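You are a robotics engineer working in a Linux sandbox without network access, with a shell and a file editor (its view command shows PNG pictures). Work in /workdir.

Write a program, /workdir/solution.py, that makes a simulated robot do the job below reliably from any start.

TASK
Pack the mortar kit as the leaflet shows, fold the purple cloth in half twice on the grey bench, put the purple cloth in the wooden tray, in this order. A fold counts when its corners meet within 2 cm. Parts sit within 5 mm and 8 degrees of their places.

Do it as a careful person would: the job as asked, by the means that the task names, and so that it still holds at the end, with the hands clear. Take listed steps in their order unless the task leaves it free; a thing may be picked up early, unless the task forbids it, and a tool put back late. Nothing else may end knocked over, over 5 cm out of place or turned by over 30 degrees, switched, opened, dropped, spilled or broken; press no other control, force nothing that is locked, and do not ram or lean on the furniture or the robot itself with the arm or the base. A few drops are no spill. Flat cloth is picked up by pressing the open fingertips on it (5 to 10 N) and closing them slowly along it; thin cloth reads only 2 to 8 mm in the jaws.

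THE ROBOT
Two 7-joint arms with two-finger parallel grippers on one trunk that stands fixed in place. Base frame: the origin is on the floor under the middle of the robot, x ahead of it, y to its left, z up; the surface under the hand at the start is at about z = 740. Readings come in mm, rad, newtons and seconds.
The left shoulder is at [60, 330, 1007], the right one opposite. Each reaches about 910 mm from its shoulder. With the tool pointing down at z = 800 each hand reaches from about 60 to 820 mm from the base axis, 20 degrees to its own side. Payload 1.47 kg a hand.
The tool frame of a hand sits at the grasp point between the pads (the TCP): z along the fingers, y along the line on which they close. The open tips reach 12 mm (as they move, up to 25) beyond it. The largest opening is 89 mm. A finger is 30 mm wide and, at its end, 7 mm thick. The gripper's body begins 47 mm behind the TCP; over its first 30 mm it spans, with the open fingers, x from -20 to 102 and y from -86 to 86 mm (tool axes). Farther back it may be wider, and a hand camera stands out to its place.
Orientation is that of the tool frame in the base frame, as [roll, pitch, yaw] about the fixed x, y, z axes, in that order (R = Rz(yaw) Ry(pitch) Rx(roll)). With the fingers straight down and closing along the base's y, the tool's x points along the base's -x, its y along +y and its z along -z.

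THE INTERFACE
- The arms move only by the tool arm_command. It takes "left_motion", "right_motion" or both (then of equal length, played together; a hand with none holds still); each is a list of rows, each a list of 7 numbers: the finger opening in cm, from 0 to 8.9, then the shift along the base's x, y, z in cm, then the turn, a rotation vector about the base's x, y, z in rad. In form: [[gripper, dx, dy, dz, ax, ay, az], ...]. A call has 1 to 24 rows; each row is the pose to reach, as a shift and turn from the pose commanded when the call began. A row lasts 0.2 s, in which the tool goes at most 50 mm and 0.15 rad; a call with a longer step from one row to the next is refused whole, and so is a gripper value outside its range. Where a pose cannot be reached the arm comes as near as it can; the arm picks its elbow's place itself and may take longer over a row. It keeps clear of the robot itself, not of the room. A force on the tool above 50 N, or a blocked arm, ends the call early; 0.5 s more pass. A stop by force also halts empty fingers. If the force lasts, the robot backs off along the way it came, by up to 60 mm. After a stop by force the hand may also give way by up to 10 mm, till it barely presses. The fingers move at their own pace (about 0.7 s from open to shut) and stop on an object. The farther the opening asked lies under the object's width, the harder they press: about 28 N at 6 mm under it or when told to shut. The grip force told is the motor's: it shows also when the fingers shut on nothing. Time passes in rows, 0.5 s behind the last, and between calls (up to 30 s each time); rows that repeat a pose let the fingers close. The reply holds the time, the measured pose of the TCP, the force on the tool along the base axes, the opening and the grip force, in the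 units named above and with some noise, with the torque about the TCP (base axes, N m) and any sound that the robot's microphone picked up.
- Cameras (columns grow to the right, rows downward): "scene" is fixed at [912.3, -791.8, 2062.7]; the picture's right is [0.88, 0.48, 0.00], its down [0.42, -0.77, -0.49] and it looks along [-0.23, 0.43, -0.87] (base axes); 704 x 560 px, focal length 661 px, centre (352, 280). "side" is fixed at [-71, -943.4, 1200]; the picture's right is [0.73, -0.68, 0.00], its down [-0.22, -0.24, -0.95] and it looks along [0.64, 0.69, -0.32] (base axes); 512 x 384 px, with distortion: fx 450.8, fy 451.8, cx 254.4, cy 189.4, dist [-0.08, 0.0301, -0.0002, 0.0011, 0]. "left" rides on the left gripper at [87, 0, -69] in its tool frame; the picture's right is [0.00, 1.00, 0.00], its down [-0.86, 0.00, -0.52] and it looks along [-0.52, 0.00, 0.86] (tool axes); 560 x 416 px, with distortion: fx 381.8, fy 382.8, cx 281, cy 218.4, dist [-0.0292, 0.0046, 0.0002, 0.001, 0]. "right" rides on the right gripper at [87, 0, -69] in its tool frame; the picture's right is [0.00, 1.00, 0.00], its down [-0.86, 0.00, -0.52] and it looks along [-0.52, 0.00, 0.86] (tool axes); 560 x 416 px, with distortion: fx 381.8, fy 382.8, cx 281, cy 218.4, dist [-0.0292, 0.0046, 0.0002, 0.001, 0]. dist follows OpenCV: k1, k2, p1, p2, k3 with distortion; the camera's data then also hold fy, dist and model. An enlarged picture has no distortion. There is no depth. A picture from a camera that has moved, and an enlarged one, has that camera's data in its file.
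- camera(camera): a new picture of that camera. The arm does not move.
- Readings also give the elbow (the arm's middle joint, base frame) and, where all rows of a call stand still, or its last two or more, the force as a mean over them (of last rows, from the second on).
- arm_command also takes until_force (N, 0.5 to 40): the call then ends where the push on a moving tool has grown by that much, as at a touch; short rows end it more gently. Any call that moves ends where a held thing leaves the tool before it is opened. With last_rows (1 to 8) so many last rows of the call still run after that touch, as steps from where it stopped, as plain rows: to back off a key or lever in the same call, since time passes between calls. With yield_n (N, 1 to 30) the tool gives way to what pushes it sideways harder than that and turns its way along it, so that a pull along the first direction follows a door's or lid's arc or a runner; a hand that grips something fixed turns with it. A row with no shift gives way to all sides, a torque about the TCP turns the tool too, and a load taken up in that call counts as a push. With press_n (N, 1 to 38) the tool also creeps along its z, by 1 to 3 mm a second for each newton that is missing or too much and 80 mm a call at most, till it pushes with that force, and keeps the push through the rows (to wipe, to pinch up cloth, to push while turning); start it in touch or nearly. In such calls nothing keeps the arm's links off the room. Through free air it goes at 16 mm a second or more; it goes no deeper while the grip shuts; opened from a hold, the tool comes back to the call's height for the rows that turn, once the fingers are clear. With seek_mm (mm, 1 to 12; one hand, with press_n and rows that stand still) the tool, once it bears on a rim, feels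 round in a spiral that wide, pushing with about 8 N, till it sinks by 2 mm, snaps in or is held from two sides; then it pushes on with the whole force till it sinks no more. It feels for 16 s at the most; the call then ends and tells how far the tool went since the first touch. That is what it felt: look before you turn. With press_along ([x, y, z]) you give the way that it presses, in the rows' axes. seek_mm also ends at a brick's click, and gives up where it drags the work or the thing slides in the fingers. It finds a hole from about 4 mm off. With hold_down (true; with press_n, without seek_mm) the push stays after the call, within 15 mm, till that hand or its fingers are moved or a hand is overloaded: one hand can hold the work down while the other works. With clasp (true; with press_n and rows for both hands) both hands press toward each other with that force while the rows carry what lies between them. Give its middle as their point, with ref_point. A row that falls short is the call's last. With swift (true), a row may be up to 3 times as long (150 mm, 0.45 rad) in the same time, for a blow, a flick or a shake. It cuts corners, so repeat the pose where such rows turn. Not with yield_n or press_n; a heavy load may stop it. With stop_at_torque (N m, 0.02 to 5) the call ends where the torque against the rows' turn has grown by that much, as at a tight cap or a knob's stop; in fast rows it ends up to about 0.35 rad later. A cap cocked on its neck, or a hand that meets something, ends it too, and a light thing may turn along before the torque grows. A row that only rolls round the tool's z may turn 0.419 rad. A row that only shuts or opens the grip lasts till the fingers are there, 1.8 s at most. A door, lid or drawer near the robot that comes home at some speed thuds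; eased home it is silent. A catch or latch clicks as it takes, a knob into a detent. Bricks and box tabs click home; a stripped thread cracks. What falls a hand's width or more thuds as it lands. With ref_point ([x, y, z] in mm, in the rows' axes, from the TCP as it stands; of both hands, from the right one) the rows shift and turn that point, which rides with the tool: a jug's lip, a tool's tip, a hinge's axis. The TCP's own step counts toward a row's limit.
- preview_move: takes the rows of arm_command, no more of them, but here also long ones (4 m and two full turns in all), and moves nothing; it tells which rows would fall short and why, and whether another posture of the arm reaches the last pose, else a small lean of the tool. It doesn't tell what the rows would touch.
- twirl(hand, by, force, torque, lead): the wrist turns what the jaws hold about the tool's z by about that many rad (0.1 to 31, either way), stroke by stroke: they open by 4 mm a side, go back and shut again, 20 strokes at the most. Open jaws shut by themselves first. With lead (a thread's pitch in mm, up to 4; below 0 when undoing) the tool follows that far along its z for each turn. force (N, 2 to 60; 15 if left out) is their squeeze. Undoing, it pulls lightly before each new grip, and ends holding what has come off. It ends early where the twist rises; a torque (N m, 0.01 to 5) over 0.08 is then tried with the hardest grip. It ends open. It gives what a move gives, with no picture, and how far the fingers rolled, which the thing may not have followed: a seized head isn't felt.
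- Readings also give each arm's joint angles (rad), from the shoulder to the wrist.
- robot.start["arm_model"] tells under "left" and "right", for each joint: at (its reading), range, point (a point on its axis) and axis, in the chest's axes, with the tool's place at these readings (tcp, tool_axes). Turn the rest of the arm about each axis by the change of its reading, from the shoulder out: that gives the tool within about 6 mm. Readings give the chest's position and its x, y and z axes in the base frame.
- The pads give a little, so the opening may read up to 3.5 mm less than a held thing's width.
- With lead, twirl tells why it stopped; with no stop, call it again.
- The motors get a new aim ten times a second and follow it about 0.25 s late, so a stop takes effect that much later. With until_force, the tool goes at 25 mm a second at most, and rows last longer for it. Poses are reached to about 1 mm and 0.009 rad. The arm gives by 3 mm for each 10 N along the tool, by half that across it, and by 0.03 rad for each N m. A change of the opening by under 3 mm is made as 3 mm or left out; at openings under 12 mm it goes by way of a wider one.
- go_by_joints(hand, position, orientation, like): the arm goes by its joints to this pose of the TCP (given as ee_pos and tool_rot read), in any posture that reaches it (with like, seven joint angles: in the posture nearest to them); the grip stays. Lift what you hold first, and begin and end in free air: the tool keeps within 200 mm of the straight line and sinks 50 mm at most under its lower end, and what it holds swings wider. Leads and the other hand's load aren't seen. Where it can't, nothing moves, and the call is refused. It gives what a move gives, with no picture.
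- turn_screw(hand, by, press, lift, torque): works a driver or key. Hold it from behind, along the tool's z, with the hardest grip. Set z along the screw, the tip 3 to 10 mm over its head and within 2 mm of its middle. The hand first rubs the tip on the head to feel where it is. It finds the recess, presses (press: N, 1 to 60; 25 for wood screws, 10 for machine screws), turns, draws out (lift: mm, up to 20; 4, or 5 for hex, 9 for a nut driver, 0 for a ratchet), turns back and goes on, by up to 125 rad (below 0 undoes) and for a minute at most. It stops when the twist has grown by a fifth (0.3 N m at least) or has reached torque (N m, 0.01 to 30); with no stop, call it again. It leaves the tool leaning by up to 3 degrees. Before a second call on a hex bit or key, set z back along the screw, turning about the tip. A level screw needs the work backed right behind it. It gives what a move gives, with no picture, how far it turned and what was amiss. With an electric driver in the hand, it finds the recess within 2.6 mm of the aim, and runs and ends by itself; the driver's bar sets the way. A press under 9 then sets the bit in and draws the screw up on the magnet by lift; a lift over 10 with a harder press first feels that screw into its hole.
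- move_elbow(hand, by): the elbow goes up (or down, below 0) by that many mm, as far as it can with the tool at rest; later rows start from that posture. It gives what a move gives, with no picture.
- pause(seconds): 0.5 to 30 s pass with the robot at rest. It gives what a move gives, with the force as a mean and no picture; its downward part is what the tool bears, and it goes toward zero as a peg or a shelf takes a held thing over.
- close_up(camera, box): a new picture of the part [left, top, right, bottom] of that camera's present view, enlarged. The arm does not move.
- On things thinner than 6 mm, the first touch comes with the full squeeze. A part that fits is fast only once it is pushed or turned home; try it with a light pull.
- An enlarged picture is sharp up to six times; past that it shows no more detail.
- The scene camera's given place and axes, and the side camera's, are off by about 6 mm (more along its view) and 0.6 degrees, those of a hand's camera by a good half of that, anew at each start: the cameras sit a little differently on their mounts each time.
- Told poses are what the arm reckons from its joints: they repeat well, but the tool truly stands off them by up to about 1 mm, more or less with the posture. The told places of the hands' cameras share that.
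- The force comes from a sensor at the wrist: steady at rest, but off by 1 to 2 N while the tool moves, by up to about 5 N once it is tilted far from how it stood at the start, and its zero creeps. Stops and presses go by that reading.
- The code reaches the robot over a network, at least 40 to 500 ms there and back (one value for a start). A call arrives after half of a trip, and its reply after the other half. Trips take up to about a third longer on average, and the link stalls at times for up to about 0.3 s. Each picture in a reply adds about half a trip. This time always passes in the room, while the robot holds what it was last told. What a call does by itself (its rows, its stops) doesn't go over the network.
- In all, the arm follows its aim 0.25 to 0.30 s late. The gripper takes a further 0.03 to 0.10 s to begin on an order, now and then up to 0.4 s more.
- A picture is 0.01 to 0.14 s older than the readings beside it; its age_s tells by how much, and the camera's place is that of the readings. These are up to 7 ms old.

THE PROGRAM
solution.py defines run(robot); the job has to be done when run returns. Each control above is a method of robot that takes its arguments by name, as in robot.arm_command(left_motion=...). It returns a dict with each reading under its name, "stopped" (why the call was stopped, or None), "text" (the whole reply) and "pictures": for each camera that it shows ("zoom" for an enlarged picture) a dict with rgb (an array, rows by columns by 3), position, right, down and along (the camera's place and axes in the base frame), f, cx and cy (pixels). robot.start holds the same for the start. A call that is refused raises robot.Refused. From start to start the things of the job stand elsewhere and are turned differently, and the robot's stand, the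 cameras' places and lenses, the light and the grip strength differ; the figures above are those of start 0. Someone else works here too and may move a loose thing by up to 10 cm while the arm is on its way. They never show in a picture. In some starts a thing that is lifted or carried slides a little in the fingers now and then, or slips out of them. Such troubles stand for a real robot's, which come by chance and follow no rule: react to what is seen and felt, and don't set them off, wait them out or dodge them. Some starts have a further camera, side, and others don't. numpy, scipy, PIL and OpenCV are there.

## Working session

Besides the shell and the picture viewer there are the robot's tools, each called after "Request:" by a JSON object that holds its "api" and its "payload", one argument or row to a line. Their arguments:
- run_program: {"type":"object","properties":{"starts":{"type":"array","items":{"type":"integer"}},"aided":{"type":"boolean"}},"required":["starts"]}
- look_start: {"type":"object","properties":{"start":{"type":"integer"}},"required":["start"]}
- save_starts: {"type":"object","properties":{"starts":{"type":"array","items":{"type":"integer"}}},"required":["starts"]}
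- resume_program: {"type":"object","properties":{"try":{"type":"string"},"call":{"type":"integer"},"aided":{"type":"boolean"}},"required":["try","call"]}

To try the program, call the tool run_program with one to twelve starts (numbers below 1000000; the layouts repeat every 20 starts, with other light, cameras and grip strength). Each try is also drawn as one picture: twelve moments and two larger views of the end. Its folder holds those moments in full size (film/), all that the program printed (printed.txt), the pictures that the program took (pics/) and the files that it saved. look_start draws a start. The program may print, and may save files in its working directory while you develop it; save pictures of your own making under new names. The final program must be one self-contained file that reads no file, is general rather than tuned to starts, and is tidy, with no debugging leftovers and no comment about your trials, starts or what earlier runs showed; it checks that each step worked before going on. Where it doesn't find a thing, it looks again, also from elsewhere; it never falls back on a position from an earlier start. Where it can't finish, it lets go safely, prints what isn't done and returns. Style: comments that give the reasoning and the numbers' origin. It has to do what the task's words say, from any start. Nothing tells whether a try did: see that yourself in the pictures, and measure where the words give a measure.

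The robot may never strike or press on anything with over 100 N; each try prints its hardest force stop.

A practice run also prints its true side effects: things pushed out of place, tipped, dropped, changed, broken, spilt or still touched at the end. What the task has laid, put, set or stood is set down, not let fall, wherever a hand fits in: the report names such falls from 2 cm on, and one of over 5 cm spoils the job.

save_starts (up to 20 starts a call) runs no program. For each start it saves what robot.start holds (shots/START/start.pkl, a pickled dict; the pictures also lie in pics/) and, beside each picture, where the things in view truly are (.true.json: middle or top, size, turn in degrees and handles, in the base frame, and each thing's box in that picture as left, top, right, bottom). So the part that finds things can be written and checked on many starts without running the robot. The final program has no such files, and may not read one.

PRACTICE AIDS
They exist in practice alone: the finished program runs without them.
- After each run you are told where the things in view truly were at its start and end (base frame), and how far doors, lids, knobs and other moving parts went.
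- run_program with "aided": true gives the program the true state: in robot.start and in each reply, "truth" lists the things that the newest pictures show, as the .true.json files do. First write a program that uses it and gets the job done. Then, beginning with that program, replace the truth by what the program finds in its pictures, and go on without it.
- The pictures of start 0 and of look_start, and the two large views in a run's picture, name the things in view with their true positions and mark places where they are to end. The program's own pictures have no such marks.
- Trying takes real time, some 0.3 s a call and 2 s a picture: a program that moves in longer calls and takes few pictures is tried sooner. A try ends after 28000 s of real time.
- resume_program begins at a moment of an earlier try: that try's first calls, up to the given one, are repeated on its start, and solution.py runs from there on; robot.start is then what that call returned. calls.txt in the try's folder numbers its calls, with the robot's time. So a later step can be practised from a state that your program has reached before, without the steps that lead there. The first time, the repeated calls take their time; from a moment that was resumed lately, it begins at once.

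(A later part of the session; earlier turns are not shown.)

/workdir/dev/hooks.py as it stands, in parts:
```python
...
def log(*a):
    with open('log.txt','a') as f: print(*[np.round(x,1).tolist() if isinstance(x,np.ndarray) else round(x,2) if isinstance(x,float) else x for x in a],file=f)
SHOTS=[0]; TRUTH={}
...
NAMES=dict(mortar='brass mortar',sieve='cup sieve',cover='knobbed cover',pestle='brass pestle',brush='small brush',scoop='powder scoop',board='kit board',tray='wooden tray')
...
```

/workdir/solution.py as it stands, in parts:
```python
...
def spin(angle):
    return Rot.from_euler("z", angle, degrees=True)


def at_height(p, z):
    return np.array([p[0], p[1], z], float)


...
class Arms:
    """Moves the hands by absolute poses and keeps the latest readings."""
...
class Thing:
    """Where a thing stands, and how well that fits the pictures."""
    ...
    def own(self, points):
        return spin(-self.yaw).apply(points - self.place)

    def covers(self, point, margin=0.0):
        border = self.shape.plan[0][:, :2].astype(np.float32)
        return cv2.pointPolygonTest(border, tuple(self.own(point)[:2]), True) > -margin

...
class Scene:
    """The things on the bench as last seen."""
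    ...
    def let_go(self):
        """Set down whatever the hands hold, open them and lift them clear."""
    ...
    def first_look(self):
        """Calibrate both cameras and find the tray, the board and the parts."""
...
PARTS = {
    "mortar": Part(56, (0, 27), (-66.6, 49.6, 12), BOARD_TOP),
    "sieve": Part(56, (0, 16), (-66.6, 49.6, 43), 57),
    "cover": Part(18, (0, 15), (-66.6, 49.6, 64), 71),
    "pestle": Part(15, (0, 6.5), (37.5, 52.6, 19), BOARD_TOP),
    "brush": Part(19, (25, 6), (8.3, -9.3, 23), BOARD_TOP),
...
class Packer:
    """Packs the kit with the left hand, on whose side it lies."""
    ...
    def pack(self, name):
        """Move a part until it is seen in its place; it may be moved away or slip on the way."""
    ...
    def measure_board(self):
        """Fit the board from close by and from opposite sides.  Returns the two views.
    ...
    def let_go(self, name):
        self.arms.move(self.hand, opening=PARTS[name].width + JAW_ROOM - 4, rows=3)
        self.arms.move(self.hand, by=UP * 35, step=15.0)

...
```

Request:
{"api": "run_program", "payload": {
  "starts": [164,165,166,167,168,169,170,171,172,173,174,175]
}}

```text
start 164: the program ran to its end; ended at 557 s after 249 calls; force stops 0; side effects: none; picture: runs/083_start164/film.png
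truly, at the start (base frame, mm): brass mortar middle [533.0, 458.0, 762.0], turned 109.0 degrees; cup sieve middle [337.0, 235.0, 754.0], turned -91.0 degrees; knobbed cover middle [378.0, 127.0, 754.0], turned -105.0 degrees; brass pestle middle [368.0, 399.0, 751.0], turned 16.0 degrees; small brush middle [279.0, 122.0, 747.0], turned 77.0 degrees; powder scoop middle [337.0, -7.0, 748.0], turned 92.0 degrees; purple cloth middle [531.0, -132.0, 741.0], its own corners [[360.0, -297.0, 741.0], [640.0, -333.0, 741.0], [694.0, 25.0, 741.0], [413.0, 63.0, 741.0]], 100% lying open; grey bench top [570.0, -100.0, 740.0], turned -90.0 degrees; wipe tray top [475.0, -450.0, 745.0], turned -80.0 degrees; kit board middle [537.0, 228.0, 754.0], turned -90.0 degrees; kit leaflet middle [798.0, 249.0, 873.0], turned -86.0 degrees
truly, at the end (base frame, mm): brass mortar middle [586.0, 295.0, 774.0], turned 106.0 degrees; cup sieve middle [587.0, 294.0, 797.0], turned -91.0 degrees; knobbed cover middle [587.0, 294.0, 818.0], turned -105.0 degrees; brass pestle middle [590.0, 190.0, 770.0], turned -90.0 degrees; small brush middle [527.0, 220.0, 770.0], turned -90.0 degrees; powder scoop middle [475.0, 210.0, 771.0], turned -90.0 degrees; purple cloth middle [480.0, -447.0, 750.0], its own corners [[531.0, -349.0, 755.0], [530.0, -351.0, 750.0], [534.0, -350.0, 748.0], [535.0, -356.0, 746.0]], 27% lying open; grey bench top [570.0, -100.0, 740.0], turned -90.0 degrees; wipe tray top [475.0, -450.0, 745.0], turned -80.0 degrees; wooden tray middle [475.0, -450.0, 755.0], turned -80.0 degrees; kit board middle [537.0, 228.0, 754.0], turned -90.0 degrees
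The job is done.

start 165: the program ran to its end; ended at 517 s after 241 calls; force stops 0; side effects: none; picture: runs/083_start165/film.png
truly, at the start (base frame, mm): brass mortar middle [502.0, 554.0, 762.0], turned 138.0 degrees; cup sieve middle [370.0, 390.0, 754.0], turned 82.0 degrees; knobbed cover middle [381.0, 518.0, 754.0], turned -54.0 degrees; brass pestle middle [275.0, 330.0, 751.0], turned -92.0 degrees; small brush middle [412.0, 248.0, 747.0], turned -106.0 degrees; powder scoop middle [337.0, 135.0, 748.0], turned 90.0 degrees; purple cloth middle [591.0, 18.0, 741.0], its own corners [[435.0, -160.0, 741.0], [718.0, -174.0, 741.0], [741.0, 189.0, 741.0], [458.0, 202.0, 741.0]], 100% lying open; grey bench top [620.0, 0.0, 740.0], turned -90.0 degrees; wipe tray top [550.0, -375.0, 745.0], turned -71.0 degrees; kit board middle [587.0, 328.0, 754.0], turned -90.0 degrees; kit leaflet middle [804.0, 410.0, 873.0], turned -85.0 degrees
truly, at the end (base frame, mm): brass mortar middle [637.0, 394.0, 774.0], turned 138.0 degrees; cup sieve middle [637.0, 394.0, 797.0], turned 82.0 degrees; knobbed cover middle [638.0, 395.0, 818.0], turned -54.0 degrees; brass pestle middle [640.0, 289.0, 770.0], turned 90.0 degrees; small brush middle [579.0, 319.0, 770.0], turned -90.0 degrees; powder scoop middle [525.0, 311.0, 771.0], turned -90.0 degrees; purple cloth middle [557.0, -373.0, 750.0], its own corners [[601.0, -274.0, 757.0], [602.0, -276.0, 749.0], [604.0, -273.0, 748.0], [602.0, -279.0, 746.0]], 27% lying open; grey bench top [620.0, 0.0, 740.0], turned -90.0 degrees; wipe tray top [550.0, -375.0, 745.0], turned -71.0 degrees; wooden tray middle [550.0, -375.0, 755.0], turned -71.0 degrees; kit board middle [587.0,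 328.0, 754.0], turned -90.0 degrees; kit leaflet middle [804.0, 410.0, 873.0], turned -85.0 degrees
The job is done.

start 166: the program ran to its end; ended at 505 s after 241 calls; force stops 0; side effects: none; picture: runs/083_start166/film.png
truly, at the start (base frame, mm): brass mortar middle [443.0, 528.0, 762.0], turned 106.0 degrees; cup sieve middle [362.0, 335.0, 754.0], turned 52.0 degrees; knobbed cover middle [365.0, 215.0, 754.0], turned 81.0 degrees; brass pestle middle [261.0, 411.0, 751.0], turned 87.0 degrees; small brush middle [271.0, 239.0, 747.0], turned -108.0 degrees; powder scoop middle [305.0, 0.0, 748.0], turned 89.0 degrees; purple cloth middle [527.0, -30.0, 741.0], its own corners [[366.0, -204.0, 741.0], [648.0, -226.0, 741.0], [682.0, 136.0, 741.0], [399.0, 158.0, 741.0]], 100% lying open; grey bench top [570.0, 0.0, 740.0], turned -90.0 degrees; wipe tray top [541.0, -392.0, 745.0], turned -88.0 degrees; kit board middle [537.0, 328.0, 754.0], turned -90.0 degrees; wooden tray middle [541.0, -392.0, 755.0], turned -88.0 degrees; kit leaflet middle [786.0, 254.0, 873.0], turned -93.0 degrees
truly, at the end (base frame, mm): brass mortar middle [587.0, 393.0, 774.0], turned 101.0 degrees; cup sieve middle [587.0, 394.0, 797.0], turned 53.0 degrees; knobbed cover middle [587.0, 394.0, 818.0], turned 81.0 degrees; brass pestle middle [590.0, 290.0, 770.0], turned -90.0 degrees; small brush middle [528.0, 320.0, 770.0], turned -90.0 degrees; powder scoop middle [475.0, 310.0, 771.0], turned -90.0 degrees; purple cloth middle [546.0, -390.0, 750.0], its own corners [[611.0, -302.0, 757.0], [611.0, -304.0, 750.0], [615.0, -303.0, 748.0], [614.0, -309.0, 746.0]], 28% lying open; grey bench top [570.0, 0.0, 740.0], turned -90.0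 degrees; wipe tray top [541.0, -392.0, 745.0], turned -88.0 degrees; wooden tray middle [541.0, -392.0, 755.0], turned -88.0 degrees; kit board middle [537.0, 328.0, 754.0], turned -90.0 degrees
The job is done.

start 167: the program ran to its end; ended at 484 s after 241 calls; force stops 0; side effects: none; picture: runs/083_start167/film.png
truly, at the start (base frame, mm): brass mortar middle [309.0, 228.0, 762.0], turned 92.0 degrees; cup sieve middle [442.0, 260.0, 754.0], turned 84.0 degrees; knobbed cover middle [431.0, 102.0, 754.0], turned -87.0 degrees; brass pestle middle [436.0, 386.0, 751.0], turned 132.0 degrees; small brush middle [330.0, 129.0, 747.0], turned 37.0 degrees; powder scoop middle [330.0, -78.0, 748.0], turned 135.0 degrees; purple cloth middle [565.0, -119.0, 741.0], its own corners [[407.0, -295.0, 741.0], [689.0, -313.0, 741.0], [717.0, 50.0, 741.0], [434.0, 67.0, 741.0]], 100% lying open; grey bench top [620.0, -100.0, 740.0], turned -90.0 degrees; wipe tray top [501.0, -491.0, 745.0], turned -64.0 degrees; kit board middle [587.0, 228.0, 754.0], turned -90.0 degrees
truly, at the end (base frame, mm): brass mortar middle [637.0, 295.0, 774.0], turned 92.0 degrees; cup sieve middle [636.0, 294.0, 797.0], turned 24.0 degrees; knobbed cover middle [636.0, 294.0, 818.0], turned -87.0 degrees; brass pestle middle [640.0, 189.0, 770.0], turned 91.0 degrees; small brush middle [578.0, 220.0, 770.0], turned -90.0 degrees; powder scoop middle [524.0, 209.0, 771.0], turned -90.0 degrees; purple cloth middle [502.0, -488.0, 750.0], its own corners [[529.0, -384.0, 756.0], [526.0, -383.0, 751.0], [527.0, -380.0, 748.0], [528.0, -386.0, 746.0]], 27% lying open; grey bench top [620.0, -100.0, 740.0], turned -90.0 degrees; wipe tray top [501.0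, -491.0, 745.0], turned -64.0 degrees; wooden tray middle [501.0, -491.0, 755.0], turned -64.0 degrees; kit board middle [587.0, 228.0, 754.0], turned -90.0 degrees
The job is done.

start 168: the program ran to its end; ended at 592 s after 270 calls; force stops 0; side effects: none; picture: runs/083_start168/film.png
truly, at the start (base frame, mm): brass mortar middle [469.0, 489.0, 762.0], turned 50.0 degrees; cup sieve middle [410.0, 322.0, 754.0], turned 80.0 degrees; knobbed cover middle [425.0, 239.0, 754.0], turned 88.0 degrees; brass pestle middle [389.0, 463.0, 751.0], turned -92.0 degrees; small brush middle [337.0, 242.0, 747.0], turned 85.0 degrees; powder scoop middle [335.0, 117.0, 748.0], turned -145.0 degrees; purple cloth middle [578.0, -1.0, 741.0], its own corners [[412.0, -170.0, 741.0], [693.0, -201.0, 741.0], [738.0, 160.0, 741.0], [456.0, 190.0, 741.0]], 100% lying open; grey bench top [620.0, 0.0, 740.0], turned -90.0 degrees; wipe tray top [612.0, -380.0, 745.0], turned -97.0 degrees; kit board middle [587.0, 328.0, 754.0], turned -90.0 degrees; wooden tray middle [612.0, -380.0, 755.0], turned -97.0 degrees
truly, at the end (base frame, mm): brass mortar middle [636.0, 394.0, 774.0], turned 42.0 degrees; cup sieve middle [637.0, 394.0, 797.0], turned 80.0 degrees; knobbed cover middle [637.0, 394.0, 818.0], turned 83.0 degrees; brass pestle middle [640.0, 289.0, 770.0], turned 90.0 degrees; small brush middle [578.0, 320.0, 770.0], turned -90.0 degrees; powder scoop middle [525.0, 310.0, 771.0], turned -90.0 degrees; purple cloth middle [611.0, -379.0, 750.0], its own corners [[688.0, -311.0, 758.0], [682.0, -300.0, 753.0], [689.0, -297.0, 748.0], [688.0, -303.0, 746.0]], 28% lying open; grey bench top [620.0, 0.0, 740.0], turned -90.0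 degrees; wipe tray top [612.0, -380.0, 745.0], turned -97.0 degrees; wooden tray middle [612.0, -380.0, 755.0], turned -97.0 degrees; kit board middle [587.0, 328.0, 754.0], turned -90.0 degrees
The job is done.

start 169: the program ran to its end; ended at 527 s after 250 calls; force stops 0; side effects: none; picture: runs/083_start169/film.png
truly, at the start (base frame, mm): brass mortar middle [372.0, 303.0, 762.0], turned 136.0 degrees; cup sieve middle [449.0, 218.0, 754.0], turned 92.0 degrees; knobbed cover middle [430.0, 101.0, 754.0], turned 107.0 degrees; brass pestle middle [331.0, 64.0, 751.0], turned -134.0 degrees; small brush middle [325.0, 182.0, 747.0], turned -137.0 degrees; powder scoop middle [343.0, -82.0, 748.0], turned -172.0 degrees; purple cloth middle [566.0, -169.0, 741.0], its own corners [[407.0, -345.0, 741.0], [689.0, -363.0, 741.0], [717.0, 0.0, 741.0], [434.0, 17.0, 741.0]], 100% lying open; grey bench top [620.0, -150.0, 740.0], turned -90.0 degrees; wipe tray top [432.0, -495.0, 745.0], turned -95.0 degrees; kit board middle [587.0, 178.0, 754.0], turned -90.0 degrees; wooden tray middle [432.0, -495.0, 755.0], turned -95.0 degrees
truly, at the end (base frame, mm): brass mortar middle [637.0, 244.0, 774.0], turned 139.0 degrees; cup sieve middle [636.0, 244.0, 797.0], turned 17.0 degrees; knobbed cover middle [636.0, 243.0, 818.0], turned 107.0 degrees; brass pestle middle [639.0, 139.0, 770.0], turned -90.0 degrees; small brush middle [578.0, 170.0, 770.0], turned -91.0 degrees; powder scoop middle [523.0, 162.0, 774.0], turned -90.0 degrees; purple cloth middle [428.0, -498.0, 751.0], its own corners [[499.0, -413.0, 757.0], [496.0, -412.0, 753.0], [499.0, -412.0, 748.0], [498.0, -421.0, 746.0]], 26% lying open; grey bench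 top [620.0, -150.0, 740.0], turned -90.0 degrees; wipe tray top [432.0, -495.0, 745.0], turned -95.0 degrees; wooden tray middle [432.0, -495.0, 755.0], turned -95.0 degrees; kit board middle [587.0, 178.0, 754.0], turned -90.0 degrees
The job is done.

start 170: the program ran to its end; ended at 546 s after 273 calls; force stops 0; side effects: none; picture: runs/083_start170/film.png
truly, at the start (base frame, mm): brass mortar middle [491.0, 503.0, 762.0], turned 29.0 degrees; cup sieve middle [357.0, 312.0, 754.0], turned -93.0 degrees; knobbed cover middle [399.0, 228.0, 754.0], turned 104.0 degrees; brass pestle middle [344.0, 501.0, 751.0], turned -179.0 degrees; small brush middle [277.0, 216.0, 747.0], turned -86.0 degrees; powder scoop middle [311.0, 83.0, 748.0], turned 82.0 degrees; purple cloth middle [524.0, -45.0, 741.0], its own corners [[366.0, -222.0, 741.0], [649.0, -238.0, 741.0], [675.0, 124.0, 741.0], [393.0, 140.0, 741.0]], 100% lying open; grey bench top [570.0, -50.0, 740.0], turned -90.0 degrees; wipe tray top [448.0, -407.0, 745.0], turned -102.0 degrees; kit board middle [537.0, 278.0, 754.0], turned -90.0 degrees
truly, at the end (base frame, mm): brass mortar middle [587.0, 344.0, 774.0], turned 40.0 degrees; cup sieve middle [588.0, 344.0, 797.0], turned -93.0 degrees; knobbed cover middle [588.0, 343.0, 818.0], turned 103.0 degrees; brass pestle middle [591.0, 240.0, 770.0], turned 90.0 degrees; small brush middle [528.0, 269.0, 770.0], turned -90.0 degrees; powder scoop middle [475.0, 261.0, 771.0], turned -90.0 degrees; purple cloth middle [451.0, -406.0, 750.0], its own corners [[535.0, -337.0, 756.0], [533.0, -335.0, 751.0], [536.0, -335.0, 748.0], [533.0, -339.0, 746.0]], 27% lying open; grey bench top [570.0, -50.0, 740.0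], turned -90.0 degrees; wipe tray top [448.0, -407.0, 745.0], turned -102.0 degrees; wooden tray middle [448.0, -407.0, 755.0], turned -102.0 degrees; kit board middle [537.0, 278.0, 754.0], turned -90.0 degrees
The job is done.

start 171: the program ran to its end; ended at 520 s after 236 calls; force stops 0; side effects: none; picture: runs/083_start171/film.png
truly, at the start (base frame, mm): brass mortar middle [505.0, 438.0, 762.0], turned -14.0 degrees; cup sieve middle [451.0, 250.0, 754.0], turned 93.0 degrees; knobbed cover middle [494.0, 169.0, 754.0], turned 78.0 degrees; brass pestle middle [390.0, 366.0, 751.0], turned 113.0 degrees; small brush middle [383.0, 151.0, 747.0], turned -135.0 degrees; powder scoop middle [375.0, -72.0, 748.0], turned -90.0 degrees; purple cloth middle [626.0, -127.0, 741.0], its own corners [[454.0, -291.0, 741.0], [735.0, -329.0, 741.0], [789.0, 30.0, 741.0], [508.0, 68.0, 741.0]], 100% lying open; grey bench top [670.0, -100.0, 740.0], turned -90.0 degrees; wipe tray top [521.0, -460.0, 745.0], turned -89.0 degrees; kit board middle [637.0, 228.0, 754.0], turned -90.0 degrees; wooden tray middle [521.0, -460.0, 755.0], turned -89.0 degrees
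truly, at the end (base frame, mm): brass mortar middle [686.0, 294.0, 774.0], turned -14.0 degrees; cup sieve middle [687.0, 295.0, 797.0], turned 93.0 degrees; knobbed cover middle [687.0, 295.0, 818.0], turned 78.0 degrees; brass pestle middle [690.0, 189.0, 770.0], turned 90.0 degrees; small brush middle [629.0, 220.0, 770.0], turned -90.0 degrees; powder scoop middle [575.0, 210.0, 771.0], turned -90.0 degrees; purple cloth middle [518.0, -463.0, 750.0], its own corners [[577.0, -372.0, 756.0], [577.0, -372.0, 749.0], [580.0, -372.0, 748.0], [581.0, -381.0, 746.0]], 27% lying open; grey bench top [670.0, -100.0, 740.0], turned -90.0 degrees; wipe tray top [521.0, -460.0, 745.0], turned -89.0 degrees; wooden tray middle [521.0, -460.0, 755.0], turned -89.0 degrees; kit board middle [637.0, 228.0, 754.0], turned -90.0 degrees
The job is done.

start 172: the program ran to its end; ended at 495 s after 244 calls; force stops 0; side effects: none; picture: runs/083_start172/film.png
truly, at the start (base frame, mm): brass mortar middle [585.0, 513.0, 762.0], turned 56.0 degrees; cup sieve middle [554.0, 341.0, 754.0], turned 91.0 degrees; knobbed cover middle [540.0, 223.0, 754.0], turned 62.0 degrees; brass pestle middle [431.0, 375.0, 751.0], turned -65.0 degrees; small brush middle [423.0, 216.0, 747.0], turned 9.0 degrees; powder scoop middle [458.0, 86.0, 748.0], turned -91.0 degrees; purple cloth middle [676.0, -19.0, 741.0], its own corners [[524.0, -201.0, 741.0], [807.0, -208.0, 741.0], [822.0, 155.0, 741.0], [539.0, 162.0, 741.0]], 100% lying open; grey bench top [720.0, 0.0, 740.0], turned -90.0 degrees; wipe tray top [681.0, -400.0, 745.0], turned -93.0 degrees; kit board middle [687.0, 328.0, 754.0], turned -90.0 degrees
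truly, at the end (base frame, mm): brass mortar middle [737.0, 394.0, 774.0], turned 56.0 degrees; cup sieve middle [738.0, 394.0, 797.0], turned 11.0 degrees; knobbed cover middle [738.0, 393.0, 818.0], turned 62.0 degrees; brass pestle middle [740.0, 289.0, 770.0], turned -90.0 degrees; small brush middle [679.0, 318.0, 770.0], turned -90.0 degrees; powder scoop middle [626.0, 310.0, 771.0], turned -90.0 degrees; purple cloth middle [688.0, -400.0, 750.0], its own corners [[762.0, -318.0, 757.0], [759.0, -319.0, 751.0], [761.0, -317.0, 748.0], [760.0, -322.0, 746.0]], 27% lying open; grey bench top [720.0, 0.0, 740.0], turned -90.0 degrees; wipe tray top [681.0, -400.0, 745.0], turned -93.0 degrees; wooden tray middle [681.0, -400.0, 755.0], turned -93.0 degrees; kit board middle [687.0, 328.0, 754.0], turned -90.0 degrees
The job is done.

start 173: the program ran to its end; ended at 208 s after 91 calls; force stops 0; side effects: none; picture: runs/083_start173/film.png
truly, at the start (base frame, mm): brass mortar middle [377.0, 415.0, 762.0], turned 178.0 degrees; cup sieve middle [390.0, 298.0, 754.0], turned 89.0 degrees; knobbed cover middle [388.0, 495.0, 754.0], turned 169.0 degrees; brass pestle middle [250.0, 411.0, 751.0], turned 95.0 degrees; small brush middle [314.0, 242.0, 747.0], turned -103.0 degrees; powder scoop middle [241.0, 251.0, 748.0], turned -79.0 degrees; purple cloth middle [517.0, 7.0, 741.0], its own corners [[343.0, -155.0, 741.0], [623.0, -197.0, 741.0], [682.0, 162.0, 741.0], [402.0, 203.0, 741.0]], 100% lying open; grey bench top [570.0, 0.0, 740.0], turned -90.0 degrees; wipe tray top [551.0, -394.0, 745.0], turned -105.0 degrees; kit board middle [537.0, 328.0, 754.0], turned -90.0 degrees; wooden tray middle [551.0, -394.0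, 755.0], turned -105.0 degrees
truly, at the end (base frame, mm): brass mortar middle [586.0, 394.0, 774.0], turned 178.0 degrees; cup sieve middle [540.0, 395.0, 792.0], turned 54.0 degrees; knobbed cover middle [388.0, 495.0, 754.0], turned 169.0 degrees; brass pestle middle [250.0, 411.0, 751.0], turned 95.0 degrees; small brush middle [314.0, 242.0, 747.0], turned -103.0 degrees; powder scoop middle [241.0, 251.0, 748.0], turned -79.0 degrees; purple cloth middle [517.0, 7.0, 741.0], its own corners [[343.0, -155.0, 741.0], [623.0, -197.0, 741.0], [682.0, 162.0, 741.0], [402.0, 203.0, 741.0]], 100% lying open; grey bench top [570.0, 0.0, 740.0], turned -90.0 degrees; wipe tray top [551.0, -394.0, 745.0], turned -105.0 degrees; kit board middle [537.0, 328.0, 754.0], turned -90.0 degrees; wooden tray middle [551.0, -394.0, 755.0], turned -105.0 degrees; kit leaflet middle [800.0, 321.0, 873.0], turned -88.0 degrees
Stopped: the sieve cannot be found.
Not done: packing the mortar kit; the cloth's first fold; the cloth's second fold; putting the cloth in the tray; the last check of the kit.

start 174: the program ran to its end; ended at 480 s after 228 calls; force stops 0; side effects: none; picture: runs/083_start174/film.png
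truly, at the start (base frame, mm): brass mortar middle [638.0, 470.0, 762.0], turned 99.0 degrees; cup sieve middle [415.0, 199.0, 754.0], turned -25.0 degrees; knobbed cover middle [399.0, 486.0, 754.0], turned -56.0 degrees; brass pestle middle [493.0, 373.0, 751.0], turned 80.0 degrees; small brush middle [528.0, 205.0, 747.0], turned 165.0 degrees; powder scoop middle [429.0, -18.0, 748.0], turned 137.0 degrees; purple cloth middle [665.0, -69.0, 741.0], its own corners [[506.0, -246.0, 741.0], [789.0, -263.0, 741.0], [817.0, 99.0, 741.0], [534.0, 117.0, 741.0]], 100% lying open; grey bench top [720.0, -50.0, 740.0], turned -90.0 degrees; wipe tray top [718.0, -461.0, 745.0], turned -103.0 degrees; kit board middle [687.0, 278.0, 754.0], turned -90.0 degrees
truly, at the end (base frame, mm): brass mortar middle [737.0, 344.0, 774.0], turned 99.0 degrees; cup sieve middle [737.0, 344.0, 797.0], turned -25.0 degrees; knobbed cover middle [737.0, 344.0, 818.0], turned -56.0 degrees; brass pestle middle [740.0, 239.0, 770.0], turned -90.0 degrees; small brush middle [678.0, 270.0, 770.0], turned -90.0 degrees; powder scoop middle [624.0, 259.0, 771.0], turned -90.0 degrees; purple cloth middle [724.0, -460.0, 750.0], its own corners [[808.0, -388.0, 757.0], [803.0, -387.0, 753.0], [807.0, -387.0, 748.0], [805.0, -394.0, 746.0]], 27% lying open; grey bench top [720.0, -50.0, 740.0], turned -90.0 degrees; wipe tray top [718.0, -461.0, 745.0], turned -103.0 degrees; wooden tray middle [718.0, -461.0, 755.0], turned -103.0 degrees; kit board middle [687.0, 277.0, 754.0], turned -90.0 degrees
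The job is done.

start 175: the program ran to its end; ended at 524 s after 246 calls; force stops 0; side effects: none; picture: runs/083_start175/film.png
truly, at the start (base frame, mm): brass mortar middle [337.0, 468.0, 762.0], turned -6.0 degrees; cup sieve middle [515.0, 455.0, 754.0], turned 116.0 degrees; knobbed cover middle [415.0, 151.0, 754.0], turned 178.0 degrees; brass pestle middle [416.0, 332.0, 751.0], turned 128.0 degrees; small brush middle [305.0, 149.0, 747.0], turned 94.0 degrees; powder scoop middle [379.0, 33.0, 748.0], turned 115.0 degrees; purple cloth middle [564.0, -79.0, 741.0], its own corners [[403.0, -253.0, 741.0], [685.0, -274.0, 741.0], [718.0, 87.0, 741.0], [436.0, 108.0, 741.0]], 100% lying open; grey bench top [620.0, -50.0, 740.0], turned -90.0 degrees; wipe tray top [545.0, -454.0, 745.0], turned -119.0 degrees; kit board middle [587.0, 278.0, 754.0], turned -90.0 degrees; kit leaflet middle [833.0, 287.0, 873.0], turned -89.0 degrees
truly, at the end (base frame, mm): brass mortar middle [638.0, 343.0, 774.0], turned -5.0 degrees; cup sieve middle [638.0, 343.0, 797.0], turned 116.0 degrees; knobbed cover middle [638.0, 344.0, 818.0], turned 178.0 degrees; brass pestle middle [640.0, 241.0, 770.0], turned 90.0 degrees; small brush middle [579.0, 270.0, 770.0], turned -90.0 degrees; powder scoop middle [525.0, 260.0, 771.0], turned -90.0 degrees; purple cloth middle [549.0, -454.0, 750.0], its own corners [[650.0, -413.0, 757.0], [647.0, -412.0, 751.0], [652.0, -413.0, 748.0], [648.0, -418.0, 746.0]], 28% lying open; grey bench top [620.0, -50.0, 740.0], turned -90.0 degrees; wipe tray top [545.0, -454.0, 745.0], turned -119.0 degrees; wooden tray middle [545.0, -454.0, 755.0], turned -119.0 degrees; kit board middle [587.0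, 277.0, 754.0], turned -90.0 degrees
The job is done.
```

```bash
cd /workdir; sed -n 45,91p runs/083_start173/calls.txt | tr '\n' ';'; ls runs/083_start173/pics | grep png | tr '\n' ' '; ls runs/083_start173/film
```

```text
45 120.4 s arm_command;46 120.4 s camera;47 124.1 s arm_command;48 124.2 s camera;49 126.1 s arm_command;50 127.7 s arm_command;51 128.5 s arm_command;52 130.5 s arm_command;53 134.8 s arm_command;54 135.8 s arm_command;55 137.4 s arm_command;56 137.4 s camera;57 141.2 s arm_command;58 141.3 s camera;59 143.9 s arm_command;60 147.9 s arm_command;61 147.9 s camera;62 149.9 s arm_command;63 150.0 s camera;64 153.2 s arm_command;65 153.3 s camera;66 156.5 s arm_command;67 156.6 s camera;68 159.0 s arm_command;69 159.0 s camera;70 166.6 s arm_command;71 166.6 s camera;72 171.0 s arm_command;73 171.1 s camera;74 174.6 s arm_command;75 174.6 s camera;76 179.4 s arm_command;77 179.5 s camera;78 183.9 s arm_command;79 183.9 s camera;80 186.4 s arm_command;81 186.4 s camera;82 196.8 s arm_command;83 196.9 s camera;84 198.9 s arm_command;85 199.0 s camera;86 202.2 s arm_command;87 202.2 s camera;88 205.6 s arm_command;89 205.7 s camera;90 208.1 s arm_command;91 208.1 s camera;000_left.png 000_right.png 000_scene.png 000_side.png 005_right.png 007_right.png 010_right.png 012_right.png 015_right.png 019_left.png 021_left.png 024_left.png 026_left.png 029_left.png 033_left.png 037_left.png 041_left.png 049_left.png 056_left.png 059_left.png 061_left.png 071_left.png 073_left.png 077_left.png 079_left.png 082_left.png 084_left.png 086_left.png 089_left.png 091_left.png 093_left.png 096_left.png 098_left.png 100_left.png 103_left.png 105_left.png 107_left.png 109_left.png 112_left.png 00_0s.png
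01_14s.png
02_32s.png
03_44s.png
04_87s.png
05_99s.png
06_111s.png
07_128s.png
08_144s.png
09_167s.png
10_197s.png
11_208s.png
```

View /workdir/runs/083_start173/film.png

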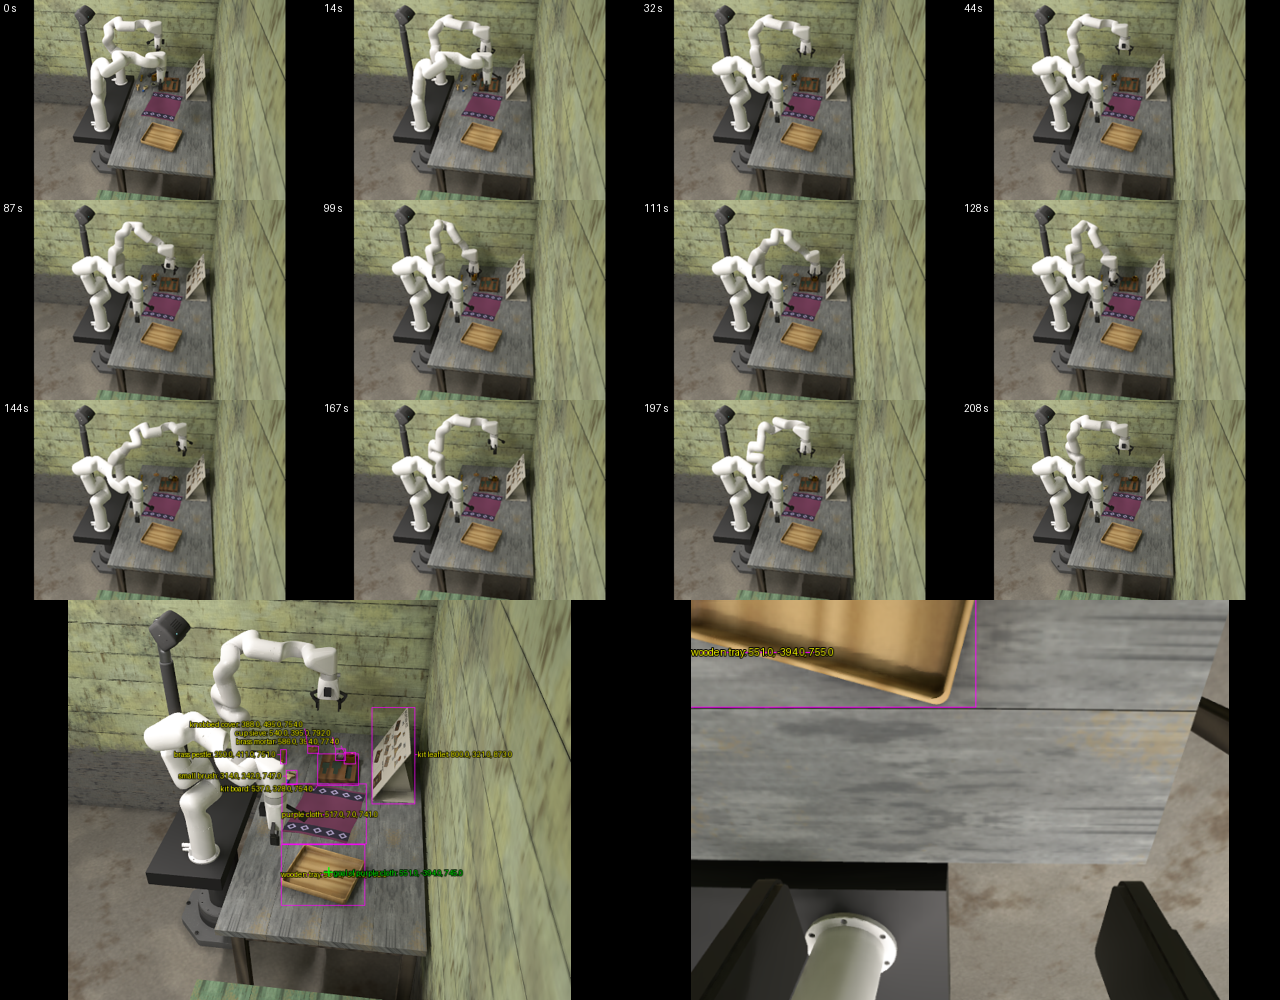

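```bash
cd /workdir && python3 -c "
import cv2,numpy as np
d='runs/083_start173/pics/'
ims=[cv2.imread(d+f+'_left.png') for f in ['061','071','073','077']]
cv2.imwrite('my/m.png',np.vstack([np.hstack(ims[:2]),np.hstack(ims[2:])]))
"; cat runs/083_start173/pics/071_left.json; cat src/e_shapes.py
```

```text
{"position": [636.2, 257.3, 1033.7], "right": [-0.9398, -0.3416, -0.0026], "down": [-0.2942, 0.8052, 0.515], "along": [-0.1738, 0.4848, -0.8571], "f": 381.8, "cx": 281.0, "cy": 218.4, "fy": 382.8, "dist": [-0.0292, 0.0046, 0.0002, 0.001, 0], "model": "radial", "age_s": 0.047}# ---------------------------------------------------------------------------- shapes
# Things are located by laying their known outlines over a picture's edges.  The sizes were
# measured in calibrated pictures.  A shape's origin is the middle of its underside.

def ring(radius, z, at=(0.0, 0.0)):
    turns = np.linspace(0, 2 * np.pi, 49)
    return np.c_[at[0] + radius * np.cos(turns), at[1] + radius * np.sin(turns), np.full(49, z)]


def drum(radius, low, high):
    return np.r_[ring(radius, low), ring(radius, high)]


def contour(profile, z, at=(0.0, 0.0)):
    """The closed outline of something symmetric about its length, from (x, half width) pairs."""
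    side = np.array(profile, float)
    loop = np.r_[side, side[::-1] * [1, -1], side[:1]] + at
    return np.c_[loop, np.full(len(loop), z)]


def block(profile, low, high):
    return np.r_[contour(profile, low), contour(profile, high)]


def octagonal(profile):
    """A stretch of the pestle, from (x, half width across the flats) pairs."""
    turns = np.radians(22.5 + 45 * np.arange(8))
    return np.array([(x, 1.082 * r * np.cos(t), 11 + 1.082 * r * np.sin(t)) for x, r in profile for t in turns])


def dotted(line, spacing):
    """Evenly spaced points on a line, and its direction at each."""
    way = np.r_[0, np.cumsum(np.linalg.norm(np.diff(line, axis=0), axis=1) + 1e-6)]
    stops = np.arange(spacing / 2, way[-1], spacing)
    leg = np.searchsorted(way, stops) - 1
    along = (line[leg + 1] - line[leg]) / (way[leg + 1] - way[leg])[:, None]
    return line[leg] + along * (stops - way[leg])[:, None], along


class Shape:
    """A rigid thing's looks.

    plan: level outlines, the outermost first, by which it is spotted from afar.
    solids: convex pieces, which show their common silhouette.
    lines: edges that show from anywhere above.
    colour(redness, blueness): whether a pixel may belong to it.
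    period: the turn after which it looks the same; 0 for a round thing.
    end_colours: the colours that the two ends of a long thing must have, the lower x first.
    """

    def __init__(self, plan, solids, lines, colour, period, end_colours=()):
        self.plan, self.solids, self.lines, self.colour, self.period = plan, solids, lines, colour, period
        self.height = np.concatenate(solids + lines)[:, 2].max()
        self.radius = np.linalg.norm(plan[0][:, :2], axis=1).max()
        cells = Grid(plan[0].min(0), plan[0].max(0), 4.0).points(plan[0][0, 2]).reshape(-1, 3)
        border = plan[0][:, :2].astype(np.float32)
        self.inside = cells[[cv2.pointPolygonTest(border, (x, y), True) > 2 for x, y, _ in cells]]
        self.patches = [(self.inside, colour)] + [(self.inside[side * self.inside[:, 0] > 34], end_colour)
                                                  for side, end_colour in zip((-1, 1), end_colours) if end_colour]

    def outline(self, view, place, turn, spacing=2.0):
        """Points on the visible edges, and the edges' directions, in the shape's own axes."""
        strokes, hulls = [dotted(line, spacing) for line in self.lines], []
        for solid in self.solids:
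            pixels = view.project(place + turn.apply(solid)).astype(np.float32)
            order = cv2.convexHull(pixels, returnPoints=False)[:, 0]
            hulls.append((pixels[order], solid[np.r_[order, order[0]]]))
        for own, (_, border) in enumerate(hulls):
            points, along = dotted(border, spacing)
            keep = np.ones(len(points), bool)
            for other, _ in hulls[:own] + hulls[own + 1:]:
                keep &= np.array([cv2.pointPolygonTest(other, (u, v), True)
                                  for u, v in view.project(place + turn.apply(points))]) < -0.5
            strokes.append((points[keep], along[keep]))
        return tuple(np.concatenate(column) for column in zip(*strokes))

    def colour_share(self, views, place, turn):
        """How much of the worst patch has the right colour, as far as the views show it."""
        shares = []
        for points, colour in self.patches:
            marks = []
            for view in views:
                pixels = view.project(place + turn.apply(points)).astype(np.float32)[None]
                shown = cv2.remap(view.free, pixels, None, cv2.INTER_NEAREST, borderValue=0) > 0
                marks += list(colour(*tint(cv2.remap(view.rgb, pixels, None, cv2.INTER_LINEAR)[shown])))
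            if len(marks) >= 5:
                shares.append(np.mean(marks))
        return float(min(shares, default=0.0))


def spot(shape, views, grid, base, count=3):
    """The likeliest places and turns of a shape that stands at height base, by template matching."""
    maps, cover = np.zeros(grid.shape + (3,), np.float32), np.zeros(grid.shape + (1,), np.float32)
    for view in views:
        rgb, seen = view.chart(grid, base + shape.plan[0][0, 2])
        seen = ndimage.binary_erosion(seen, iterations=2)[..., None]
        xx, xy, yy = np.moveaxis(edge_tensor(rgb, 1), -1, 0)
        size = np.hypot(xx - yy, 2 * xy) + 1e-9
        worth = saturate(np.sqrt(size)) / size
        # An edge's normal is held as the cosine and sine of twice its angle, so its sign is of no account.
        maps += seen * np.dstack([(xx - yy) * worth, 2 * xy * worth, shape.colour(*tint(rgb))])
        cover += seen
    maps = cv2.split(maps / np.maximum(cover, 1))
    half = int(shape.radius / grid.step) + 2
    points, along = (np.concatenate(column) for column in zip(*[dotted(line, 1.0) for line in shape.plan]))

    def correlate(image, where, weights):
        kernel = np.zeros((2 * half + 1,) * 2, np.float32)
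        np.add.at(kernel, tuple(np.round(where[:, :2].T / grid.step).astype(int) + half), weights / len(where))
        return cv2.filter2D(image, -1, kernel, borderType=cv2.BORDER_CONSTANT)

    best, best_yaw = np.zeros(grid.shape), np.zeros(grid.shape)
    # From one turn to the next the shape's far end moves by three cells.
    for yaw in np.arange(0, max(shape.period, 1), np.degrees(3 * grid.step / shape.radius)):
        where, angle = spin(yaw).apply(points), 2 * (np.arctan2(along[:, 1], along[:, 0]) + np.radians(yaw))
        edges = correlate(maps[0], where, -np.cos(angle)) + correlate(maps[1], where, -np.sin(angle))
        score = edges * correlate(maps[2], spin(yaw).apply(shape.inside), 1.0)
        best_yaw[score > best] = yaw
        best = np.maximum(best, score)
    peaks = np.argwhere((best == ndimage.maximum_filter(best, 9)) & (best > 0.05))
    peaks = sorted(map(tuple, peaks), key=lambda cell: -best[cell])[:count]
    return [(grid.place(cell, base), best_yaw[cell]) for cell in peaks]


def edge_support(view, points, directions, sigma):
    """How clearly (0 to 1) an edge runs through each point; NaN where the view cannot tell."""
    pixels = view.project(points)
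    along = view.project(points + 0.5 * directions) - pixels
    along /= np.linalg.norm(along, axis=-1, keepdims=True) + 1e-9
    tensor = cv2.remap(view.edges(sigma), pixels.reshape(-1, points.shape[-2], 2).astype(np.float32), None,
                       cv2.INTER_LINEAR, borderValue=(np.nan,) * 3).reshape(pixels.shape[:-1] + (3,))
    yy, xy, xx = np.moveaxis(tensor, -1, 0)
    u, v = along[..., 0], along[..., 1]
    across = np.sqrt(np.maximum(xx * v * v - 2 * xy * u * v + yy * u * u, 0))
    lengthwise = np.sqrt(np.maximum(xx * u * u + 2 * xy * u * v + yy * v * v, 0))
    return saturate(np.maximum(across - lengthwise, 0))


def fit(shape, views, posed, ranges, least=0.25):
    """Search the pose that puts a shape's outline on the edges in the views.

    posed(q) gives the shape's place and turn for the unknowns q, which are searched from
    -range to +range; a unit of each should move the outline by about 1 mm.
    Returns the unknowns and the outline's mean support, 0 if less than the `least` share of it shows.
    """
    ranges = np.array(ranges, float)

    def outlines(q, spacing):
        found = [(view, *shape.outline(view, *posed(q), spacing)) for view in views]
        return [entry for entry in found if len(entry[1])]

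    def support(trials, edges, width):
        poses = [posed(q) for q in trials]
        places = np.array([place for place, _ in poses])[:, None]
        turns = np.array([turn.as_matrix().T for _, turn in poses])
        marks = [np.full((len(trials), 1), np.nan)]
        for view, points, directions in edges:
            scale = view.focal[0] / np.linalg.norm(places[0] - view.place)
            sigma = max(1, int(round(width * scale)))
            marks.append(edge_support(view, places + points @ turns, directions @ turns, sigma))
        return np.concatenate(marks, axis=1)

    def score(trials, edges, width):
        # What cannot be seen counts as middling; of equal poses the one nearest the guess wins.
        return np.nan_to_num(support(trials, edges, width), nan=0.25).mean(1) - 1e-4 * np.abs(trials).sum(1)

    # A grid of at most about 1500 poses on blurred edges, then a climb on sharper and sharper ones.
    step = max(1.5, (np.prod(2 * ranges + 1) / 1500) ** (1 / len(ranges)))
    axes = [np.linspace(-r, r, 2 * int(np.ceil(r / step)) + 1) for r in ranges]
    trials = np.stack(np.meshgrid(*axes), -1).reshape(-1, len(ranges))
    q = trials[score(trials, outlines(0 * ranges, 4.0), step / 2).argmax()]
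    moves = np.stack(np.meshgrid(*[[0, -1, 1]] * len(ranges)), -1).reshape(-1, len(ranges)) * (ranges > 0)
    while step > 0.15:
        step /= 2
        edges = outlines(q, 2.0)
        for _ in range(4):
            best = score(q + moves * step, edges, step / 2).argmax()
            q = q + moves[best] * step
            if best == 0:
                break
    marks = support([q], edges, 0)[0]
    seen = np.isfinite(marks)
    return q, float(marks[seen].mean()) if seen.sum() > min(80, least * len(marks) / len(views)) else 0.0
```

View /workdir/my/m.png

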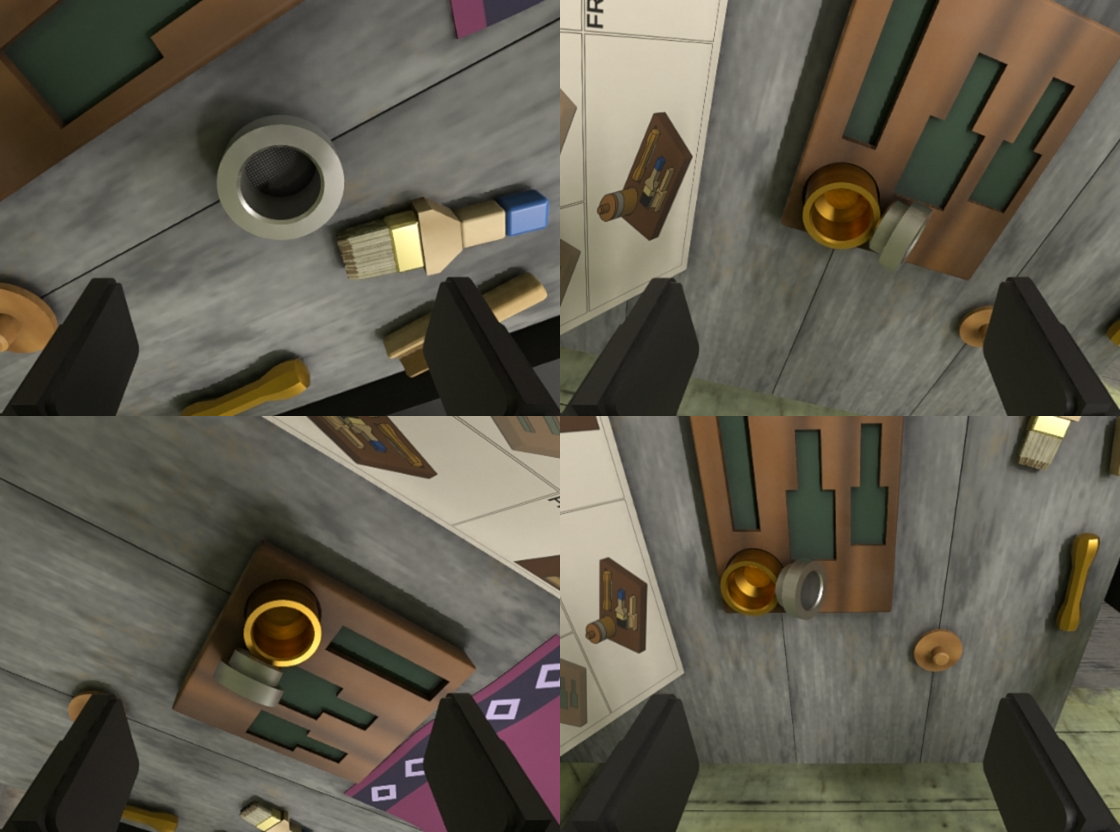

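```bash
cd /workdir && python3 - <<'E'
import glob,re
n=0;runs=0
for f in sorted(glob.glob('runs/*/log.txt')):
    L=open(f).read().splitlines()
    if not any(' pick ' in l for l in L): continue
    runs+=1; last=None
    for i,l in enumerate(L):
        m=re.match(r'(\d+) pick (\w+) True',l)
        if m: last=(int(m[1]),m[2])
        m=re.match(r"STOP ([\d.]+) (.*?) \('left', (\[.*?\]), (\[.*?\])",l)
        if m and last and 'left the tool' in l and float(m[1])-last[0]<30:
            nxt=next((x for x in L[i+1:i+4] if 'find' in x),'')
            a,b=eval(m[3]),eval(m[4])
            print(f[5:-8],last[1],'dt %.1f'%(float(m[1])-last[0]),'z',a[2],'to go %d'%((a[0]-b[0])**2+(a[1]-b[1])**2)**.5,'|',re.sub(r'.* z ','z ',nxt)[:40]); n+=1
print(runs,n)
E
```

```text
032_start30 pestle dt 1.7 z 783.0 to go 250 | z 740.0 tilt 0 score 0.69
033_start24 pestle dt 2.3 z 794.0 to go 236 | z 740.0 tilt 0 score 0.7
033_start28 pestle dt 6.1 z 793.0 to go 116 | z 762.0 tilt 10 score 0.67
037_start45 mortar dt 3.2 z 811.0 to go 91 | z 740.0 tilt 0 score 0.65
037_start48 mortar dt 2.4 z 812.0 to go 80 | z 740.0 tilt 0 score 0.64
037_start48 brush dt 1.9 z 759.0 to go 206 | z 740.0 tilt 0 score 0.53
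037_start48 brush dt 2.1 z 760.0 to go 186 | z 740.0 tilt 0 score 0.51
046_start52 sieve dt 8.6 z 810.0 to go 1 | z 783.0 tilt 0 score 0.64
046_start54 scoop dt 2.0 z 761.0 to go 299 | z 740.0 tilt 0 score 0.55
080_start129 mortar dt 2.0 z 812.0 to go 178 | z 740.0 tilt 0 score 0.67
080_start130 brush dt 2.8 z 785.0 to go 99 | z 740.0 tilt 0 score 0.52
080_start130 brush dt 1.8 z 769.0 to go 124 | z 740.0 tilt 0 score 0.53
081_start146 pestle dt 7.9 z 793.0 to go 0 | z 759.0 tilt 0 score 0.71
081_start149 scoop dt 1.8 z 761.0 to go 247 | z 740.0 tilt 0 score 0.51
64 14
```

```bash
cd /workdir
cat > dev/drop.py <<'E'
# ---- practice only: let each part go once near the board
import random
_rows=Packer.carry_rows
DROPPED=set(); RNG=random.Random()
def rows_dropping(self,part,offset,goal):
    rows=_rows(self,part,offset,goal)
    if part.name in DROPPED: return rows
    DROPPED.add(part.name)
    board=self.things['board']
    mid=[r[:3]+spin(r[3]).apply(offset) for r in rows]
    near=[i for i,p in enumerate(mid) if board.covers(p,0.6*part.shape.radius) and np.linalg.norm(p[:2]-mid[-1][:2])>8]
    if not near: return rows
    i=RNG.choice(near)
    rows=[r.copy() for r in rows[:i+3]]
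    for r in rows[i:]: r[6]=PARTS[part.name].width+7
    log('DROP',part.name,'at',board.own(mid[i]))
    return rows
Packer.carry_rows=rows_dropping
_wider=Packer.look_wider
def wider_logged(self,name):
    try: _wider(self,name)
    finally:
        T=TRUTH.get(NAMES[name]); b=self.things['board']
        log('LIES',name,b.own(np.array(T['centre'],float)),'tilt',T['tilt'],'foot',T['foot_top_z'][0]-740,'shot',SHOTS[0])
Packer.look_wider=wider_logged
def run(robot):
    RNG.seed(str(robot.start['left_ee_pos'])+str(np.asarray(robot.start['pictures']['left']['rgb']).sum()))
    scene=Scene(Arms(robot)); packer=Packer(scene)
    scene.first_look(); packer.measure_board()
    out=[]
    for name in PARTS:
        try: packer.pack(name); out.append(name+' ok')
        except GiveUp as e:
            out.append(str(e)); scene.let_go()
            T=TRUTH.get(NAMES[name]); scene.things[name]=Thing(name,at_height(T['centre'],T['foot_top_z'][0]+14),T['yaw'])
            if name in ('mortar','sieve'):
                for later in ('sieve','cover'): DROPPED.add(later); PARTS_SKIP.add(later)
    log('RESULT',out); scene.let_go()
PARTS_SKIP=set()
_pack=Packer.pack
Packer.pack=lambda self,name: None if name in PARTS_SKIP else _pack(self,name)
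E
cat src/*.py dev/hooks.py dev/drop.py > solution.py
python3 -c "
import cv2,numpy as np,glob
fs=sorted(glob.glob('runs/083_start169/pics/*_left.png'))
print(len(fs),[f[-12:-9] for f in fs[-12:]])
ims=[cv2.imread(f) for f in fs[-2:]]
cv2.imwrite('my/m.png',np.hstack(ims))
"
```

```text
41 ['144', '174', '176', '180', '183', '185', '188', '194', '199', '218', '281', '284']
```

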